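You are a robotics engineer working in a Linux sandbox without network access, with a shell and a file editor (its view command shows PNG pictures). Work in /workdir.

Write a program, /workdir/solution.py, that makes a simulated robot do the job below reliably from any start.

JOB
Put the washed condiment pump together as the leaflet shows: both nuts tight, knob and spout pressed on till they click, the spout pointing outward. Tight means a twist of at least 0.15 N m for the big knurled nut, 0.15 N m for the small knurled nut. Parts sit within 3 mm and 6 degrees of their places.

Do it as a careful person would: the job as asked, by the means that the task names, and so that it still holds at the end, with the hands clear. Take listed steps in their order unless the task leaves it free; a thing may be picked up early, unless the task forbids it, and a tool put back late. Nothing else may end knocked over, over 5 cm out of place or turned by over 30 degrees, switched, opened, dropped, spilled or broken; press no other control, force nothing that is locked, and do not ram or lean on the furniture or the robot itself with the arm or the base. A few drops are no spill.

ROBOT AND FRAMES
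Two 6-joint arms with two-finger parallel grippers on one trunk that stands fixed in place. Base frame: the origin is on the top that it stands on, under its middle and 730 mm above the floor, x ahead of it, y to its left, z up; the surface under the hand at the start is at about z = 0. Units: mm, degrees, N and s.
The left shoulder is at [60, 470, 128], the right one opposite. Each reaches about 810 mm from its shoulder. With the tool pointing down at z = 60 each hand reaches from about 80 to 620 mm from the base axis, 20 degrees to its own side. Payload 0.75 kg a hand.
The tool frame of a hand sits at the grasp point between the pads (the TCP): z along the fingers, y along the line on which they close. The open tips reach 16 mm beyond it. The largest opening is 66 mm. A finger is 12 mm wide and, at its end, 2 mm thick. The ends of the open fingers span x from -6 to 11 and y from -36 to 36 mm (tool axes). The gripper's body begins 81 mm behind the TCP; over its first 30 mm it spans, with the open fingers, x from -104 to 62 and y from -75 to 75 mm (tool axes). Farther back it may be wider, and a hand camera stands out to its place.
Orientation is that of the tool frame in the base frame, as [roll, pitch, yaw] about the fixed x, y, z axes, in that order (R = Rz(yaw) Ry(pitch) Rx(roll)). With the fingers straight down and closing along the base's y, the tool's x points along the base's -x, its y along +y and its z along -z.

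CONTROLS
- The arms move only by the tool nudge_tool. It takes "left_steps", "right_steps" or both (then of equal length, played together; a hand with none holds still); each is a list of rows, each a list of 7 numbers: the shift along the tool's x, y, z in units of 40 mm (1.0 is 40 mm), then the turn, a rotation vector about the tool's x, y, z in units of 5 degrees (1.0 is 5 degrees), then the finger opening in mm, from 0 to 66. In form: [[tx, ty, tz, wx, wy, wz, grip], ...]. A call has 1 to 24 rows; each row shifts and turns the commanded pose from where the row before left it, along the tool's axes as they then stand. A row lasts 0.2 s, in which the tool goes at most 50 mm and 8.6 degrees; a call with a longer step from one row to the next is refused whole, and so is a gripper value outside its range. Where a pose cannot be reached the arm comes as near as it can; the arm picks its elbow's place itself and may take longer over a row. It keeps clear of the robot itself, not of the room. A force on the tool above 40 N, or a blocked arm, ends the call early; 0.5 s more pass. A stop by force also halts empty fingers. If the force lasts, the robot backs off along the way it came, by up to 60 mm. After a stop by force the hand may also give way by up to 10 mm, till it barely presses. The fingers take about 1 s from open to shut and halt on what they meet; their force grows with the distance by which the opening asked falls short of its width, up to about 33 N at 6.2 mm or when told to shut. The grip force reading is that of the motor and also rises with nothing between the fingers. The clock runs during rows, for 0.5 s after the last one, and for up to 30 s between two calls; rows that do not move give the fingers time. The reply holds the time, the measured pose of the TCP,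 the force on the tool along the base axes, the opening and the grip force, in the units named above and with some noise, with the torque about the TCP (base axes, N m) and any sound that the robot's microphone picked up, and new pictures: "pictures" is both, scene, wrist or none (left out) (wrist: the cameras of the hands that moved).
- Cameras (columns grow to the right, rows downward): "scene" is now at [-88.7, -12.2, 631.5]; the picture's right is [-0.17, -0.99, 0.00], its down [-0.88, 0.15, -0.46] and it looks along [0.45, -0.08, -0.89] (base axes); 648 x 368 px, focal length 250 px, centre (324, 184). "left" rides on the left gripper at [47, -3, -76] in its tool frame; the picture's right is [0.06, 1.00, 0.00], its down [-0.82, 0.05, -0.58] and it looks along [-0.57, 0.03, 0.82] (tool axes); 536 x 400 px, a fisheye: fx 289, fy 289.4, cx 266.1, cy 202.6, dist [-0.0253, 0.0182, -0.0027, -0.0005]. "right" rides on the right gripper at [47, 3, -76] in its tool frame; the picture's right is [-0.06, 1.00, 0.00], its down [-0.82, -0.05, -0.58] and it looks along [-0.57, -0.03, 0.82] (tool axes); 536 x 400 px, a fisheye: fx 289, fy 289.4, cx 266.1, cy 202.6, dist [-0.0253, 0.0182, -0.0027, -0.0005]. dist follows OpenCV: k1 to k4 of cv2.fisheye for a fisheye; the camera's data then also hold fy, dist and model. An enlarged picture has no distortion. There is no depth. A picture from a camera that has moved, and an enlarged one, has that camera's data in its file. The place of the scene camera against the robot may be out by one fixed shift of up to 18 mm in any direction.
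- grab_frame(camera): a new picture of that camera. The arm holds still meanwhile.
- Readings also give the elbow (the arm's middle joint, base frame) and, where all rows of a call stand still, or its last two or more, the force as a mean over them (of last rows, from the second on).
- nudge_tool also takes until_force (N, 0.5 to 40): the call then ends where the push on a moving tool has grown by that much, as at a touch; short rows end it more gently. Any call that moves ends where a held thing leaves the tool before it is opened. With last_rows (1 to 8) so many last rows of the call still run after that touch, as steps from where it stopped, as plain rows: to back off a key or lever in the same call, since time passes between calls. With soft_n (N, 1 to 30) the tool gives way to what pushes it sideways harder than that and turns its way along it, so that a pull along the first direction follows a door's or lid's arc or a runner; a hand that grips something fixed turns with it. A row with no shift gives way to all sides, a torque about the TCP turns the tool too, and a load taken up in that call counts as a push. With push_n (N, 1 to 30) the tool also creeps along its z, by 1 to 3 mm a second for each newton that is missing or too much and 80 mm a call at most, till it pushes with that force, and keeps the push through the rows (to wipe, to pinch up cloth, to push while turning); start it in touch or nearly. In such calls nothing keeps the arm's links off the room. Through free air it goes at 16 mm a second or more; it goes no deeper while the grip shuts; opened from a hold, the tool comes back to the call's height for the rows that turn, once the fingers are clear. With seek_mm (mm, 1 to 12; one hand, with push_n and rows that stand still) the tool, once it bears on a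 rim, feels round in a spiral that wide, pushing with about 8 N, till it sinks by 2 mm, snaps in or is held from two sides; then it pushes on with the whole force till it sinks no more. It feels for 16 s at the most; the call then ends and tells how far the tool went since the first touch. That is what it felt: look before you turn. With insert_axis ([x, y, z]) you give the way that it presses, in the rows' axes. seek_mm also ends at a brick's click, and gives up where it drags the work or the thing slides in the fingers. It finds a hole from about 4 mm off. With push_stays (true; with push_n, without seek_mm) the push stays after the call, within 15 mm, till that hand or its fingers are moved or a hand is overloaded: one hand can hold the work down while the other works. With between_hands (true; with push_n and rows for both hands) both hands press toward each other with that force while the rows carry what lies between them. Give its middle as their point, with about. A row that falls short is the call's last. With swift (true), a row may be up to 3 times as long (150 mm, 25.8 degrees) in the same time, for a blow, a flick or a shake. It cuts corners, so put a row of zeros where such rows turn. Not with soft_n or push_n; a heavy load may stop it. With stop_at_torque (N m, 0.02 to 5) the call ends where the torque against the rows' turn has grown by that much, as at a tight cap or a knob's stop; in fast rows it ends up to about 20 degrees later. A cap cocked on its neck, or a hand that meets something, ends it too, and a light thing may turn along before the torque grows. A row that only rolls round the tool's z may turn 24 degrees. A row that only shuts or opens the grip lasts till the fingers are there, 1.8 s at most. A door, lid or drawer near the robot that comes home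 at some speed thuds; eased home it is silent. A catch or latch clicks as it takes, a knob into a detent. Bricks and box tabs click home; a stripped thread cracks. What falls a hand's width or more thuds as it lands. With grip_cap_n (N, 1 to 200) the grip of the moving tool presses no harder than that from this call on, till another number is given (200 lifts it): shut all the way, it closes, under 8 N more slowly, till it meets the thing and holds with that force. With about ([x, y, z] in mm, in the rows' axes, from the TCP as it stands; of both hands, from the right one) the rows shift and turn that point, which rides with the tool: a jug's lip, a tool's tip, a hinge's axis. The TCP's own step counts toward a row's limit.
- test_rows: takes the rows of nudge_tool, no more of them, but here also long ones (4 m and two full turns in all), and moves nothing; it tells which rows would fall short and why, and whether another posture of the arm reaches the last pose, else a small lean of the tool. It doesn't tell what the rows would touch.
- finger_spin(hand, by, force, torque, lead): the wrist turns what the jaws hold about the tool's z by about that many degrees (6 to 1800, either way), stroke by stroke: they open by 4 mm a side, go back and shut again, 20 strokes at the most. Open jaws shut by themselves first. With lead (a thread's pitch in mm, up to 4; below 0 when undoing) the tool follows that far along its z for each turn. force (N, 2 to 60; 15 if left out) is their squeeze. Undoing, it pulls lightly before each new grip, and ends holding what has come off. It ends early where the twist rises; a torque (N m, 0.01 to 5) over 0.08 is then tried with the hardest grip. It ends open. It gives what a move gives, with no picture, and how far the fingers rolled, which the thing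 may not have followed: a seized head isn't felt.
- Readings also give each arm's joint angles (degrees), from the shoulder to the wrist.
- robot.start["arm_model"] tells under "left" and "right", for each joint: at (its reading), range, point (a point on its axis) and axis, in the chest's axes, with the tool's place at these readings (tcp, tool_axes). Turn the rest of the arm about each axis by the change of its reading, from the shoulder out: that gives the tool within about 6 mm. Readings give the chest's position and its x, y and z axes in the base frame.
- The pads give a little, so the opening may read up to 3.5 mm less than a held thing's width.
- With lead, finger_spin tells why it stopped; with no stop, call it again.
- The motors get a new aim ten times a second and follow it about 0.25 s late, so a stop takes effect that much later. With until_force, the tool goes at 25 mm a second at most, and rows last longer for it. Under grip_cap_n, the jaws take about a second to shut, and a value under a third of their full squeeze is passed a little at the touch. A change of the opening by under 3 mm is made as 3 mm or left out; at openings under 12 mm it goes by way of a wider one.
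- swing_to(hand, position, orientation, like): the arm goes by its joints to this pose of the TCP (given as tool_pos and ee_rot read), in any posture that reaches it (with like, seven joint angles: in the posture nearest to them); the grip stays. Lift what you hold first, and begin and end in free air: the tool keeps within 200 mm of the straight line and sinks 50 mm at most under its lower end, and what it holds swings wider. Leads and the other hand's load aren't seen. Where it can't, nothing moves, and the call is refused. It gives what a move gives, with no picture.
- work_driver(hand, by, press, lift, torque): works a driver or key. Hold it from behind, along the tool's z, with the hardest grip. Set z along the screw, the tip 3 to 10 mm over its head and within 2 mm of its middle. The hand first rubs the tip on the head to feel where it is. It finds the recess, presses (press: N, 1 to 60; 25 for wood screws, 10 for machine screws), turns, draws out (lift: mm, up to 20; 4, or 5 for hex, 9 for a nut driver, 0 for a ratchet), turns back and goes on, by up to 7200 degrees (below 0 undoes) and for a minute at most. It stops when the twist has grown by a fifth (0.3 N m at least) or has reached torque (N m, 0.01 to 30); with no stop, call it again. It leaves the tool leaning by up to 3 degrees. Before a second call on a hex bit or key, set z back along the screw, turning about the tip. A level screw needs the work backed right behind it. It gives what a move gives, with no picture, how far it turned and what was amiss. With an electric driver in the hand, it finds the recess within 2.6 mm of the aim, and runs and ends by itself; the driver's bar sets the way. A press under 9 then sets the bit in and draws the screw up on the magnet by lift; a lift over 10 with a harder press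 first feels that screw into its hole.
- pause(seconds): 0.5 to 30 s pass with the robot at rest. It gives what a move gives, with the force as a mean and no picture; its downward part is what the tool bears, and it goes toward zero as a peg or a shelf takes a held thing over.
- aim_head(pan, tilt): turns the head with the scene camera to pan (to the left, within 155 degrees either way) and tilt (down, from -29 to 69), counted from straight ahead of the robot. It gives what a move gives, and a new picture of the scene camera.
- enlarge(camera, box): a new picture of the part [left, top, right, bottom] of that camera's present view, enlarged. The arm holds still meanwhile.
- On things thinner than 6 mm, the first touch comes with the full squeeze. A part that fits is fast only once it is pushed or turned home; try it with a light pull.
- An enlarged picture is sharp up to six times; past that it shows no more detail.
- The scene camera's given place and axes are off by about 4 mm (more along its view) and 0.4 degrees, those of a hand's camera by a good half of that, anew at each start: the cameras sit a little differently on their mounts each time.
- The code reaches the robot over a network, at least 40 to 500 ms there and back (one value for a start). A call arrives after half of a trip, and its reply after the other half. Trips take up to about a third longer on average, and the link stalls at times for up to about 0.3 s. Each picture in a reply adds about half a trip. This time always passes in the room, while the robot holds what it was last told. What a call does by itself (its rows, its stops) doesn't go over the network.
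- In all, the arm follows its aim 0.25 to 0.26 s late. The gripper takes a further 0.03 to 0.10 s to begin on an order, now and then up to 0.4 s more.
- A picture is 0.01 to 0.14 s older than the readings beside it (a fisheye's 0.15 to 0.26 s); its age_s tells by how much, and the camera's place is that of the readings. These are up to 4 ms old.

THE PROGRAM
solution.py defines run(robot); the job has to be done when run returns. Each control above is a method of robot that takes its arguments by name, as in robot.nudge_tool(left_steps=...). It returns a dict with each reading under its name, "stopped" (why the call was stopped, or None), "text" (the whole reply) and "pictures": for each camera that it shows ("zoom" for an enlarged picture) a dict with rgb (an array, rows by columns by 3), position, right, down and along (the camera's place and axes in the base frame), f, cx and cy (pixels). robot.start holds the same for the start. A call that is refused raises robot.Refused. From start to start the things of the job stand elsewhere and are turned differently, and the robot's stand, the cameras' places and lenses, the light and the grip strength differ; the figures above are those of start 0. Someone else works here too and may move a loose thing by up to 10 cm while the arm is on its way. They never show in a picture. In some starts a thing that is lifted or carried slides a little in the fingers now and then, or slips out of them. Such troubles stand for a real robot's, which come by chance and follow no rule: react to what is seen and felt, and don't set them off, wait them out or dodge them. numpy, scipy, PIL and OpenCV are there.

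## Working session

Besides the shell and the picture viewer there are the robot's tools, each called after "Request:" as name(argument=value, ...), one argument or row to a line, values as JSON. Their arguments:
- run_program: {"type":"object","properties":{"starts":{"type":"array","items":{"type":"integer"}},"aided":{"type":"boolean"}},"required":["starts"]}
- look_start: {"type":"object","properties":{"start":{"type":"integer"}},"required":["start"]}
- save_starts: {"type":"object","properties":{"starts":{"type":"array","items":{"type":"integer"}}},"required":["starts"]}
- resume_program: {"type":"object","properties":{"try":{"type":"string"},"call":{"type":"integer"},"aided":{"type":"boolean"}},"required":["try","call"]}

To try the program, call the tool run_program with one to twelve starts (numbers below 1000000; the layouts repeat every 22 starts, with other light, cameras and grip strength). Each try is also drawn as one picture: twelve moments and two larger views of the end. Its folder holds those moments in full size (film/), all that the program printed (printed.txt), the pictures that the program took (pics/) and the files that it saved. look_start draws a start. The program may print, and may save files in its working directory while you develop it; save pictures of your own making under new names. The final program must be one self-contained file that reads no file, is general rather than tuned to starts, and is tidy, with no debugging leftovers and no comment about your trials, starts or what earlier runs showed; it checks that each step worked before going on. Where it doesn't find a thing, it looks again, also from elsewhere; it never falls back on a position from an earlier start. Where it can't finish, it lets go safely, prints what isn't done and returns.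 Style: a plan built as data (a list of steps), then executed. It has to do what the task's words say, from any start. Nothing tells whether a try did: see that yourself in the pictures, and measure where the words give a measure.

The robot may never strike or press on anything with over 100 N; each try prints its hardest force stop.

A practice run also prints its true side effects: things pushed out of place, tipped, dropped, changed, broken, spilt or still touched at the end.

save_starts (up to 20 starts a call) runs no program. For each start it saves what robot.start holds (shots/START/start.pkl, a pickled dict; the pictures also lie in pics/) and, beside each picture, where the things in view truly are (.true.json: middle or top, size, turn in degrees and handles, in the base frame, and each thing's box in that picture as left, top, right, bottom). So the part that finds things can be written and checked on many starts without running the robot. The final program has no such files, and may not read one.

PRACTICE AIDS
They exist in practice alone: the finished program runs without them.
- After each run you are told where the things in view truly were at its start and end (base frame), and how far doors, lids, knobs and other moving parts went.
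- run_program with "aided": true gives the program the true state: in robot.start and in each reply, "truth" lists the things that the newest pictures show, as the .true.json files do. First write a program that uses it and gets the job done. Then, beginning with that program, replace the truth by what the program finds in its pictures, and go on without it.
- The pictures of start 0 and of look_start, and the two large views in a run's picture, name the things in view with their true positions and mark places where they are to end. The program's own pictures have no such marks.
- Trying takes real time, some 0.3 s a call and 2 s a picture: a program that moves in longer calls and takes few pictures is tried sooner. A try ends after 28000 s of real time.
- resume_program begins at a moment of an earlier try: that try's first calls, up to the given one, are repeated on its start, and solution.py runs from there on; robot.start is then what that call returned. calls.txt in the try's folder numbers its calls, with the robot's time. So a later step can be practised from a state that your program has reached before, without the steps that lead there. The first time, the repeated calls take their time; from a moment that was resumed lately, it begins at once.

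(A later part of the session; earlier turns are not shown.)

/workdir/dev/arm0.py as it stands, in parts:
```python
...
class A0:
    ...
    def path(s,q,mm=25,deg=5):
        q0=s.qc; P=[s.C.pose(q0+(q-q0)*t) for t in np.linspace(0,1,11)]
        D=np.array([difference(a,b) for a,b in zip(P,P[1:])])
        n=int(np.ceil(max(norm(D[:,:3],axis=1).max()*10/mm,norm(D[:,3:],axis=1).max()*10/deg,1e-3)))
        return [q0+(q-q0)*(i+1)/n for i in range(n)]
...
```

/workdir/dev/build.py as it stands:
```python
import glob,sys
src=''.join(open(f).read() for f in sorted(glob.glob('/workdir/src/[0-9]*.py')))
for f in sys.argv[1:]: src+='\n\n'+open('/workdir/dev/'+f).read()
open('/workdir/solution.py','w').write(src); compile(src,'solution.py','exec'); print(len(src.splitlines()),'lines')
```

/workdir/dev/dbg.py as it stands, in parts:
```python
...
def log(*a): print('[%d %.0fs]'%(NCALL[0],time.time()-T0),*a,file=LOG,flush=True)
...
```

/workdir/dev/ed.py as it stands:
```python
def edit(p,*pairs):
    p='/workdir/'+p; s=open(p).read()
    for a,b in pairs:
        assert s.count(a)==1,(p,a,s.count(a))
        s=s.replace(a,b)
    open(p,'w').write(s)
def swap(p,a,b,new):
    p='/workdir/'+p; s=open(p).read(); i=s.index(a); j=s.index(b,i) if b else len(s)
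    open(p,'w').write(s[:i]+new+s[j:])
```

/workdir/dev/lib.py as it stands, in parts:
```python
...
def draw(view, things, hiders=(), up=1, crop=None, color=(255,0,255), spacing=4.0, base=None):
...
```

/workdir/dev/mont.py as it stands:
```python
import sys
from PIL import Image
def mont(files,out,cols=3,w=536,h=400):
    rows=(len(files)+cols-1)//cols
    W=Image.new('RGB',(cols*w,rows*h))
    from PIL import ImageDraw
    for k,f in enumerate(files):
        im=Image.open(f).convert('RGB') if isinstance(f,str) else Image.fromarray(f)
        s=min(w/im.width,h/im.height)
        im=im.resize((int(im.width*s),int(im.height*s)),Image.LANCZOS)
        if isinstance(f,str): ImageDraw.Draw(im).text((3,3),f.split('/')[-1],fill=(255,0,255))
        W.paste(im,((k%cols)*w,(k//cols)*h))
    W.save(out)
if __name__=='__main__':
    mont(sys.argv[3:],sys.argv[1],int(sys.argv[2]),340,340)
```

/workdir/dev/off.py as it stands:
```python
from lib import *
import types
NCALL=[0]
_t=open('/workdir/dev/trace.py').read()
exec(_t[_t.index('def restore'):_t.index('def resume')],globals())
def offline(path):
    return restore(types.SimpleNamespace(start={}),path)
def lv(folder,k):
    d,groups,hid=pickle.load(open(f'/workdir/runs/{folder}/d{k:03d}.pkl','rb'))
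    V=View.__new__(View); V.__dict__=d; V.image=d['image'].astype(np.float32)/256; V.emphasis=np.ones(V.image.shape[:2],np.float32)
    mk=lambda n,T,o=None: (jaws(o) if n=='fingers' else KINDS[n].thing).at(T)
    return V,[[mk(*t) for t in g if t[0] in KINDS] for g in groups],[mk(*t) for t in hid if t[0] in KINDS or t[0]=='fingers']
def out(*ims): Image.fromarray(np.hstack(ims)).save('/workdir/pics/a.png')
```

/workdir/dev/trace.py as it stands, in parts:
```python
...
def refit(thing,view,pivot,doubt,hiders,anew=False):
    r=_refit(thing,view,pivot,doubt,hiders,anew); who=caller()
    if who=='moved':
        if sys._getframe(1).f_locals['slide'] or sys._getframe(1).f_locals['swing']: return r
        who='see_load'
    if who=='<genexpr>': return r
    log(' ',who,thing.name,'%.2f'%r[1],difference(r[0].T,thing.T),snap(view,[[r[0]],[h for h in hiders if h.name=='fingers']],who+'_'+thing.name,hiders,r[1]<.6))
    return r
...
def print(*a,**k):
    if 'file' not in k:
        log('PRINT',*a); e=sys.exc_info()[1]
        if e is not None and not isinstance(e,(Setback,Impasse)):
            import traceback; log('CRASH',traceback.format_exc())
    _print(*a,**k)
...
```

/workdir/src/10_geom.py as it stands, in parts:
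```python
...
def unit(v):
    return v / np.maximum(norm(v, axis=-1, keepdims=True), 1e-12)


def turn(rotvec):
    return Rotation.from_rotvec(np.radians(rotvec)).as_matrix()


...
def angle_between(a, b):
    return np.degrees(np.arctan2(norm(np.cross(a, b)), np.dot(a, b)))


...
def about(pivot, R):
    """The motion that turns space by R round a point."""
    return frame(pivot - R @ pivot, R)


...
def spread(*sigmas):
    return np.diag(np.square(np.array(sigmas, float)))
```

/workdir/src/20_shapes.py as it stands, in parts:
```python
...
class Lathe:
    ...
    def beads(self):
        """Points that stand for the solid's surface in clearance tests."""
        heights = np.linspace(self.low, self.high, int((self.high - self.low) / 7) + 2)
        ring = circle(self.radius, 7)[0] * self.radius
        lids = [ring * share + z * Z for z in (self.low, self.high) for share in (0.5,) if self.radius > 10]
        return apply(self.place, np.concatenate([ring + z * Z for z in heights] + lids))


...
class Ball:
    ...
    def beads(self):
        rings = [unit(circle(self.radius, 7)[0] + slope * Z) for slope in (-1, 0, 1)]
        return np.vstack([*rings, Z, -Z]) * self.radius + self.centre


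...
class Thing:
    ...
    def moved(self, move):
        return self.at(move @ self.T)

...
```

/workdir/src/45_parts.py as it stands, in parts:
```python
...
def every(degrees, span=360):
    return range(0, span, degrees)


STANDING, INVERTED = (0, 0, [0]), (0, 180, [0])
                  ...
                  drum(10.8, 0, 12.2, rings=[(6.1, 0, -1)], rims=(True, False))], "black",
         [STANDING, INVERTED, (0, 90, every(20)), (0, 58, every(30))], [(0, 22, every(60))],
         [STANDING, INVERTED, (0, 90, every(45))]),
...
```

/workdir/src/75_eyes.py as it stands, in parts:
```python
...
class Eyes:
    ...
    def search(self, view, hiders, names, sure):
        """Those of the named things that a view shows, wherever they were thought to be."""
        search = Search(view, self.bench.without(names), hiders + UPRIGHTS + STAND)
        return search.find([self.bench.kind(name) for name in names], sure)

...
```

```bash
cd /workdir; for s in 2202 2207; do awk '/STEP 15/,/STEP 16/' runs/072_start$s/log.txt | grep -v "TEXT\|glide miss\|inch miss" | cut -c1-230 | head -48; echo; done; cat dev/pics.sh
```

```text
[445 1648s] STEP 15 put the knob on the rod robot 892 s cpu 249 MB 395
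[445 1651s] PLAN knob direct right cost 5.8 open 53 tilt 50.0 [ 88.  -2. 151. -49.  59. -62.] [ 66.  25.  75. -44. 102. 110.] [ 207. -312.   19.] [ 358. -154.  165.]
[450 1662s] go right [ 98.  -9. 146. -39.  71. -67.] miss [-1.32  2.58  0.65  0.83  0.42 -0.07] lag [-0.05 -0.64 -0.31 -0.09 -0.13 -0.09]
[451 1664s]   cal 0.60 235 [-0.09  1.22  0.23 -0.04 -0.02  0.02] 
[452 1665s]   close_look knob 0.36 [-1.02  0.37  2.49 -0.27 -1.88  1.83] d162_close_look_knob.jpg
[452 1667s] FIND ['knob'] 0.3 1s -> knob [ 207. -313.   19.] tilt 90 a0.42 d163_find.jpg
[453 1669s]   close_look knob 0.36 [-0.1   0.53  0.33 -0.1  -0.97  1.52] d164_close_look_knob.jpg
[453 1669s] PRINT put the knob on the rod: the knob is not where it was
[454 1670s]     grip 53.4 53.4 0.1
[454 1670s] WITHDRAWN right None
[457 1674s] go right [ 50. -26. 120.  -8.  90. -74.] miss [-0.56 -1.94  1.77  0.52 -0.58  0.28] lag [-0.01 -0.26 -0.45 -0.04 -0.04  0.05]
[458 1676s]   cal 0.83 423 [ 0.56 -0.25 -0.5   0.14  0.22 -0.04] 
[458 1678s] FIND ['knob'] 0.5 1s -> knob [ 210. -313.   19.] tilt 89 a0.52 d165_find.jpg
[458 1680s] PLAN knob direct right cost 9.2 open 53 tilt 80.0 [  54.  -17.  150.   -9.   42. -129.] [ 71.  35.  78. -67. 113. 116.] [ 210. -313.   19.] [ 358. -154.  165.]
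[459 1684s] go right [  56.  -27.  145.   -7.   57. -130.] miss [-0.1   0.68  1.18  0.51 -0.39 -0.21] lag [-0.1  -0.06 -0.5   0.01  0.05 -0.16]
[460 1686s]   cal 0.62 234 [ 0.19  0.67 -0.12 -0.09  0.07 -0.11] 
[461 1688s]   close_look knob 0.38 [-2.32 -0.78 -0.39 -0.09  0.1  -2.01] d166_close_look_knob.jpg
[461 1691s] FIND ['knob'] 0.3 1s -> knob [ 209. -313.   19.] tilt 84 a0.48 d167_find.jpg
[462 1693s]   close_look knob 0.37 [-0.29  0.64 -2.26  0.44  1.91  1.13] d168_close_look_knob.jpg
[462 1693s] PRINT put the knob on the rod: the knob is not where it was
[463 1694s]     grip 53 52.9 0.0
[463 1694s] WITHDRAWN right None
[464 1696s] go right [  49.  -28.  122.   -7.   81. -134.] miss [ 0.55 -1.07  0.5  -0.01 -0.17  0.11] lag [-0.02  0.01 -0.52  0.05  0.05 -0.04]
[465 1697s]   cal 0.83 373 [-0.8   0.42  0.18 -0.03 -0.07 -0.03] 
[465 1700s] FIND ['knob'] 0.5 2s -> knob [ 209. -313.   20.] tilt 96 a0.58 d169_find.jpg
[465 1702s] PLAN knob direct right cost 10.4 open 53 tilt -80.0 [ 67.  -8. 144. -26.  54.  77.] [ 71.  35.  78. -67. 113. -63.] [ 209. -313.   20.] [ 358. -154.  165.]
[467 1710s] go right [ 72. -14. 138. -21.  67.  75.] miss [-0.86 -0.12 -2.52 -0.54  0.47  0.06] lag [-0.01 -0.26 -0.51 -0.06  0.07  0.05]
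[468 1712s]   cal 0.68 648 [ 0.28 -0.17 -0.07  0.01 -0.1   0.23] 
[469 1713s]   close_look knob 0.64 [-0.75  0.37 -0.17 -0.31 -3.99  0.83] d170_close_look_knob.jpg
[469 1714s] FIND ['knob'] 0.3 1s -> knob [ 207. -313.   13.] tilt 0 a0.37 d171_find.jpg
[470 1716s]   close_look knob 0.21 [-2.16  0.31  0.21  0.06  0.    0.  ] d172_close_look_knob.jpg
[472 1720s]   cal 0.79 589 [-0.76 -0.45 -0.3   0.12 -0.13  0.26] 
[473 1722s]   close_look knob 0.68 [ 0.77 -0.18 -0.62  0.42  1.37 -0.75] d173_close_look_knob.jpg
[476 1725s]     grip 0 36.1 32.6
[478 1728s]   see_load knob 0.78 [ 0.14  0.28  0.08 -0.1   0.14  0.16] d174_see_load_knob.jpg
[480 1738s] go right [ 73.  36.  71. -68. 117. -68.] miss [-0.11 -0.46 -5.35 -0.67  0.24 -0.32] lag [ 0.08 -0.67 -0.59 -0.27  0.09 -0.02]
[481 1741s]   cal 0.82 463 [ 0.92  0.4   0.05 -0.08  0.42 -0.07] 
[482 1743s]   pump 0.71  534 [ 0.38 -0.36 -0.16 -0.05 -0.08  0.09] d175_pump.jpg
[482 1743s]   see_fitted plunger 0.00 False [0. 0. 0. 0. 0. 0.] d176_fitted_plunger.jpg
[482 1743s]   see_load knob 0.69 [ 0.02 -0.18 -0.24 -0.47 -0.05  0.  ] d177_see_load_knob.jpg
[482 1744s] OFFSET [-14.18  18.51  14.36] lean 1.1
[484 1749s]   pump 0.78  535 [-0.31  0.48  0.05  0.03 -0.19  0.09] d178_pump.jpg
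[484 1749s]   see_fitted plunger 0.70 True [ 0.01  0.01  0.   -0.13  0.09 -0.  ] d179_fitted_plunger.jpg
[484 1749s]   see_load knob 0.73 [ 0.01 -0.01 -0.02 -0.03  0.06  0.  ] d180_see_load_knob.jpg
[484 1749s] OFFSET [-0.77  0.83  5.26] lean 0.4
[488 1756s]   pump 0.72  552 [ 0.21 -0.14 -0.02 -0.07  0.03  0.05] d181_pump.jpg
[488 1756s]   see_fitted plunger 0.81 True [ 0.01  0.01 -0.   -0.1   0.06 -0.  ] d182_fitted_plunger.jpg
[488 1756s]   see_load knob 0.69 [ 0.01 -0.04 -0.01  0.07 -0.16  0.  ] d183_see_load_knob.jpg

[462 1609s] STEP 15 put the knob on the rod robot 939 s cpu 233 MB 435
[462 1613s] PLAN knob direct right cost 1.5 open 53 tilt 10.0 [ 77. -15. 149.   4.  39. -33.] [ 39.   2.  95.  -1.  75. -20.] [  93. -247.   13.] [ 365. -221.  165.]
[464 1622s] go right [ 76. -25. 144.   2.  54. -32.] miss [ 0.05  1.51  3.68  0.72 -0.33  0.12] lag [ 0.01 -0.6  -0.31  0.02 -0.1  -0.01]
[465 1623s]   cal 0.31 107 [ 0.32  0.3   0.02 -0.06  0.02  0.19] d174_cal.jpg
[465 1624s] FIND ['knob'] 0.5 0s ->  d175_find.jpg
[466 1626s]   close_look knob 0.01 [-3.56  0.17 -0.03  0.   -0.01 -0.  ] d176_close_look_knob.jpg
[466 1627s] FIND ['knob'] 0.3 1s ->  d177_find.jpg
[466 1627s] PRINT put the knob on the rod: the knob is not where it was
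[467 1628s]     grip 53.2 53.2 0.1
[467 1628s] WITHDRAWN right None
[468 1629s]     grip 52.0 51.7 0.0
[468 1629s] WITHDRAWN left None
[469 1630s] go right [ 71. -47. 134.   2.  79. -19.] miss [-0.14 -1.53  0.08  0.37 -0.33 -0.18] lag [-0.07 -0.33 -0.44  0.14 -0.05 -0.15]
[470 1632s]   cal 0.74 529 [ 1.42 -0.24 -0.12 -0.06  0.16  0.18] 
[470 1636s] FIND ['knob'] 0.5 1s -> knob [ 161. -302.   13.] tilt 0 a0.90 d178_find.jpg
[470 1645s] PLAN knob direct right cost 1.5 open 53 tilt 10.0 [ 56. -21. 154.   2.  40. -23.] [ 39.   2.  95.  -1.  75. -20.] [ 161. -302.   13.] [ 365. -221.  165.]
[471 1649s] go right [ 54. -32. 149.   1.  56. -23.] miss [ 0.11 -0.44 -0.24  0.02  0.03  0.35] lag [ 0.03 -0.32 -0.47  0.08 -0.05  0.11]
[472 1651s]   cal 0.61 536 [ 0.14  1.04  0.82 -0.2   0.16  0.  ] 
[473 1653s]   close_look knob 0.76 [-0.17 -0.72 -0.31  0.1   0.01 -0.  ] d179_close_look_knob.jpg
[476 1657s]   cal 0.68 498 [-0.25 -0.05  0.42 -0.12  0.18  0.03] 
[477 1659s]   close_look knob 0.78 [ 0.27  0.31 -0.18  0.15 -0.03 -0.  ] d180_close_look_knob.jpg
[482 1663s]     grip 0 36.1 32.8
[485 1667s]   see_load knob 0.77 [-0.3  -0.54  0.3  -1.46  0.4  -0.01] d181_see_load_knob.jpg
[489 1679s] go right [ 40.   6.  86.  -0.  80. -18.] miss [-0.32 -0.27 -5.68 -0.41  0.52 -0.02] lag [ 0.02 -0.48 -0.59  0.1   0.04  0.11]
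[490 1681s]   cal 0.68 519 [ 0.58  0.43  0.69 -0.18 -0.04  0.1 ] 
[491 1684s]   pump 0.74  399 [-0.87 -0.15 -0.03  0.02 -0.06  0.05] d182_pump.jpg
[491 1684s]   see_fitted plunger 0.69 True [ 0.02 -0.02  0.    0.09  0.03 -0.  ] d183_fitted_plunger.jpg
[491 1684s]   see_load knob 0.84 [ 0.06  0.14 -0.12  0.06 -0.13 -0.  ] d184_see_load_knob.jpg
[491 1684s] OFFSET [12.43 19.97 14.15] lean 0.6
[493 1690s]   pump 0.63  588 [ 0.4   0.47 -0.06 -0.04  0.04 -0.3 ] d185_pump.jpg
[493 1690s]   see_fitted plunger 0.84 True [-0.    0.    0.   -0.06 -0.04  0.  ] d186_fitted_plunger.jpg
[493 1690s]   see_load knob 0.85 [ 0.19  0.14 -0.15  0.31 -0.36 -0.  ] d187_see_load_knob.jpg
[493 1690s] OFFSET [ 1.19 -0.15  7.33] lean 0.3
[497 1705s]   pump 0.61  597 [0.01 0.32 0.07 0.02 0.15 0.04] d188_pump.jpg
[497 1705s]   see_fitted plunger 0.00 False [0. 0. 0. 0. 0. 0.] d189_fitted_plunger.jpg
[497 1705s]   see_load knob 0.83 [ 0.02  0.12 -0.11  0.18  0.03 -0.  ] d190_see_load_knob.jpg
[497 1705s] OFFSET [ 0.16  0.06 -5.98] lean 0.1
[499 1712s]     grip 45 45.2 0.1
[501 1716s]   pump 0.67  673 [ 0.25  0.14  0.41 -0.02  0.24  0.22] d191_pump.jpg
[501 1716s]   see_fitted knob 0.88 True [ 0.13  0.03  0.42  0.34 -0.51 -0.  ] d192_fitted_knob.jpg
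[501 1716s] MISFIT knob [-0.13 -0.03  0.42 -0.36  0.49 -0.  ] body [ 331.57 -219.34] 177.9
[501 1716s] STEP 16 press the knob on robot 1004 s cpu 249 MB 435

#!/bin/bash
# pics.sh 046 1 cols k...
cd /workdir/runs/$1_start$2; c=$3; shift; shift; shift; f=""; for k in "$@"; do f="$f $(ls d$(printf %03d $k)_*.jpg)"; done; python /workdir/dev/mont.py /workdir/pics/a.png $c $f
```

```bash
cd /workdir; dev/pics.sh 072 2202 4 162 164 165 166 168 169 170 173
```

```text
(no output)
```

View /workdir/pics/a.png

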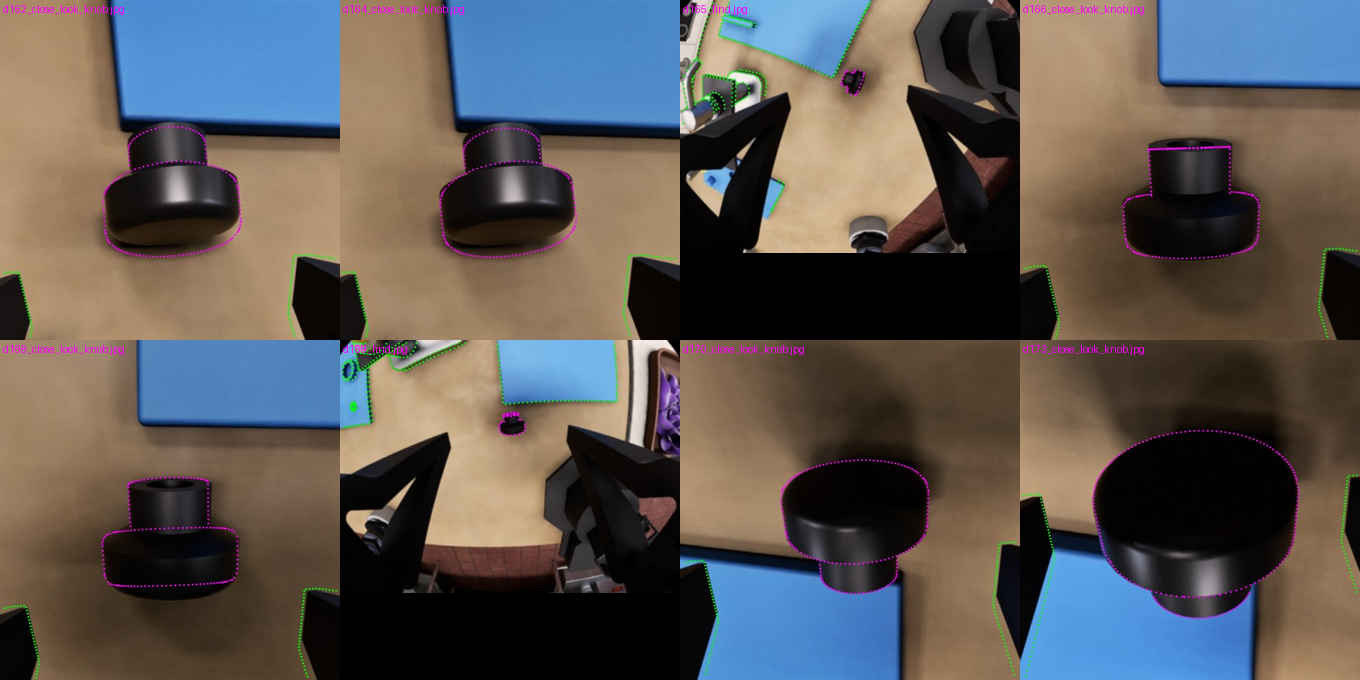

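```bash
cd /workdir/dev; export OMP_NUM_THREADS=1 OPENBLAS_NUM_THREADS=1; cat > t72.py <<'E'
from off import *
ims=[]
for k in (162,166,168):
    V,g,h=lv('072_start2202',k); t=g[0][0]; res=[]
    ax=unit(np.cross(Z,t.axis))
    for d in range(-35,36,5):
        s=t.moved(about(t.middle,turn(ax*(90+d-angle_between(t.axis,Z)))))
        r,a=refit(s,V,s.middle,spread(2,2,1,2,2,3),h,True); res.append((a,r)); print(k,90+d,'%.2f %.0f'%(a,angle_between(r.axis,Z)),r.middle,r.beads()[:,2].min().round(1))
    ims.append(cv2.resize(draw(V,[max(res,key=lambda x:x[0])[1]],h),(450,450)))
out(*ims)
E
python t72.py
```

```text
162 55 0.35 59 [ 210.78 -313.98   16.51] 0.1
162 60 0.37 63 [ 211.33 -313.48   16.98] -0.1
162 65 0.34 65 [ 209.73 -312.48   21.03] 3.6
162 70 0.35 67 [ 209.71 -312.6    20.88] 3.3
162 75 0.27 73 [ 209.21 -312.33   20.8 ] 2.6
162 80 0.25 80 [ 208.06 -312.57   20.78] 2.1
162 85 0.27 84 [ 207.43 -312.63   21.51] 2.7
162 90 0.36 93 [ 206.15 -312.23   21.14] 1.8
162 95 0.62 98 [ 209.26 -312.88   19.21] -1.3
162 100 0.64 101 [ 208.19 -312.5    20.85] -0.1
162 105 0.64 101 [ 208.21 -312.49   20.86] -0.1
162 110 0.62 102 [ 208.53 -312.5    20.81] -0.4
162 115 0.64 102 [ 208.83 -312.67   20.2 ] -0.9
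162 120 0.44 123 [ 210.88 -312.99   22.68] -0.2
162 125 0.44 123 [ 210.88 -312.98   22.68] -0.2
166 55 0.39 59 [ 208.02 -313.04   14.98] -1.6
166 60 0.39 60 [ 207.64 -312.99   13.94] -2.7
166 65 0.40 60 [ 207.56 -313.     13.72] -3.0
166 70 0.40 60 [ 207.51 -313.     13.61] -3.1
166 75 0.37 81 [ 208.74 -313.09   22.05] 3.4
166 80 0.36 82 [ 208.91 -313.23   18.32] -0.4
166 85 0.36 83 [ 209.09 -312.79   17.95] -0.8
166 90 0.40 88 [ 209.37 -312.89   18.36] -0.5
166 95 0.59 98 [ 209.02 -312.85   17.94] -2.6
166 100 0.59 99 [ 209.01 -312.84   17.9 ] -2.6
166 105 0.59 99 [ 209.01 -312.83   17.89] -2.6
166 110 0.59 99 [ 209.01 -312.83   17.88] -2.7
166 115 0.23 113 [ 207.28 -313.22   18.37] -4.0
166 120 0.22 118 [ 207.1  -313.37   17.98] -4.7
166 125 0.23 125 [ 206.37 -313.26   19.16] -3.7
168 55 0.34 59 [ 208.39 -312.98   16.44] -0.1
168 60 0.34 59 [ 208.24 -312.99   16.24] -0.3
168 65 0.34 60 [ 208.18 -312.99   16.24] -0.4
168 70 0.34 60 [ 208.16 -312.92   16.37] -0.3
168 75 0.35 81 [ 208.8  -312.63   16.87] -1.8
168 80 0.36 82 [ 208.93 -312.63   16.89] -1.8
168 85 0.37 83 [ 209.   -312.65   16.94] -1.8
168 90 0.36 84 [ 209.13 -312.68   17.04] -1.7
168 95 0.62 99 [ 208.97 -312.93   16.85] -3.7
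168 100 0.62 99 [ 208.97 -312.93   16.83] -3.7
168 105 0.62 99 [ 208.97 -312.93   16.82] -3.7
168 110 0.62 99 [ 208.98 -312.93   16.81] -3.8
168 115 0.22 115 [ 207.08 -313.24   17.17] -5.4
168 120 0.21 120 [ 206.86 -313.36   16.85] -5.9
168 125 0.22 125 [ 206.05 -313.45   16.85] -6.0
```

View /workdir/pics/a.png

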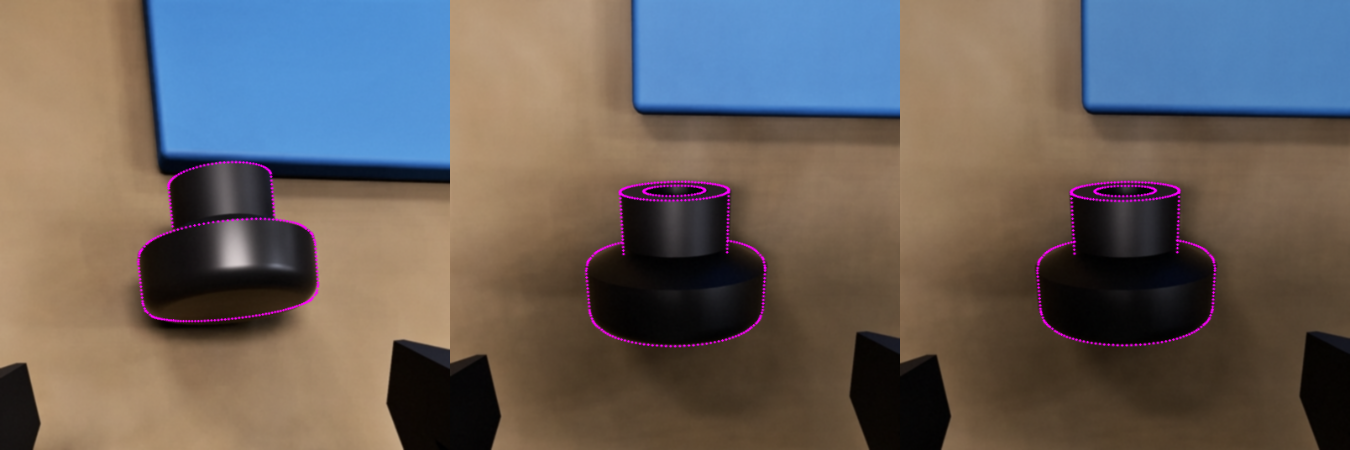

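```bash
cd /workdir; python - <<'E'
import sys; sys.path.insert(0,'/workdir/dev')
from ed import edit
edit('src/45_parts.py',('''[STANDING, INVERTED, (0, 90, every(20)), (0, 58, every(30))]''','''[STANDING, INVERTED, (0, 90, every(20)), (0, 100, every(20)), (0, 58, every(30))]'''))
import glob,re
for f in sorted(glob.glob('runs/072_*/log.txt')):
    t=open(f).read()
    for st in (6,8):
        m=re.search(r'STEP %d (.*?)STEP %d'%(st,st+1),t,re.S)
        if not m: continue
        o=[]
        for l in m.group(1).split('\n'):
            r=re.search(r'roll (-?\d+) (\w+) j6 (\S+) \[(.*?)\]',l)
            if r:
                d=int(r.group(1)); mz=float(r.group(4).split()[2])
                if d==2: o.append('%.2f'%mz)
                elif d>200: o.append('|%s%.0f'%('S' if r.group(2)=='True' else '',float(r.group(3))))
        mis=re.findall(r'MISFIT \w+ nut \[(.*?)\] body \[(.*?)\] (\S+)',m.group(1))
        print(f[14:18],st,' '.join(o),'z',mis[-1][0].split()[2],'yaw',mis[0][2],mis[-1][2])
E
```

```text
2201 6 |130 |130 |129 |S127 0.05 0.30 0.33 0.47 0.46 z 0.53 yaw -93.1 -93.8
2201 8 |130 |130 |130 |S109 -0.04 0.27 0.40 0.51 z 0.4 yaw -93.0 -93.5
2202 6 |130 |129 |130 |S104 0.16 0.43 0.48 z 0.06 yaw -77.0 -78.1
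2202 8 |129 |129 |130 |S107 0.06 0.32 0.27 0.18 0.15 0.26 0.36 0.45 0.52 z 0.17 yaw -78.3 -78.1
2203 6 |130 |129 |130 |S128 0.13 0.27 0.36 0.40 0.50 z -0.11 yaw 62.3 62.6
2203 8 |130 |129 |129 |S118 -0.06 0.20 0.47 0.61 z -0.12 yaw 62.5 61.1
2207 6 |129 |130 |130 |S124 0.04 0.25 0.32 0.40 0.45 z 0.29 yaw 178.0 178.3
2207 8 |130 |130 |129 |S122 0.14 0.16 0.16 0.24 0.25 0.33 0.42 0.48 z 0.53 yaw 178.0 177.6
2210 6 |130 |129 |130 |S103 0.11 0.38 0.50 z 0.11 yaw 118.6 118.9
2210 8 |130 |130 |130 |S104 0.02 0.33 0.53 z 0.33 yaw 118.9 118.6
2213 6 |130 |130 |130 |S101 0.08 0.23 0.33 0.38 0.42 z -0.02 yaw 148.9 147.8
2213 8 |129 |129 |129 |S108 0.18 0.28 0.28 0.38 0.44 z -0.15 yaw 148.5 146.7
2214 6 |130 |130 |130 |S104 0.11 0.31 0.41 0.46 z 0.54 yaw -74.0 -74.4
2214 8 |130 |130 |130 |S118 0.00 0.28 0.45 0.56 z 0.1 yaw -74.5 -73.2
2217 6 |130 |129 |129 |S121 0.04 0.31 0.39 0.42 z 0.2 yaw 144.9 145.2
2217 8 |129 |130 |129 |S106 0.08 0.07 0.12 0.21 0.28 0.25 0.28 0.35 0.45 0.48 z 0.13 yaw 145.5 144.5
2218 6 |130 |130 |130 |S128 0.12 0.22 0.32 0.38 0.44 z 0.26 yaw -89.7 -92.6
2218 8 |130 |130 |130 |S110 0.09 0.24 0.40 0.50 z -0.03 yaw -91.9 -92.4
2219 6 |130 |130 |130 |S117 0.15 0.40 0.45 z 0.49 yaw -89.1 -90.0
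2219 8 |130 |130 |130 |S102 0.10 0.32 0.42 0.50 z 0.02 yaw -89.3 -89.5
```

```bash
cd /workdir; python dev/build.py dbg.py trace.py; python -c "import ast;ast.parse(open('solution.py').read())"
```

```text
2708 lines
```

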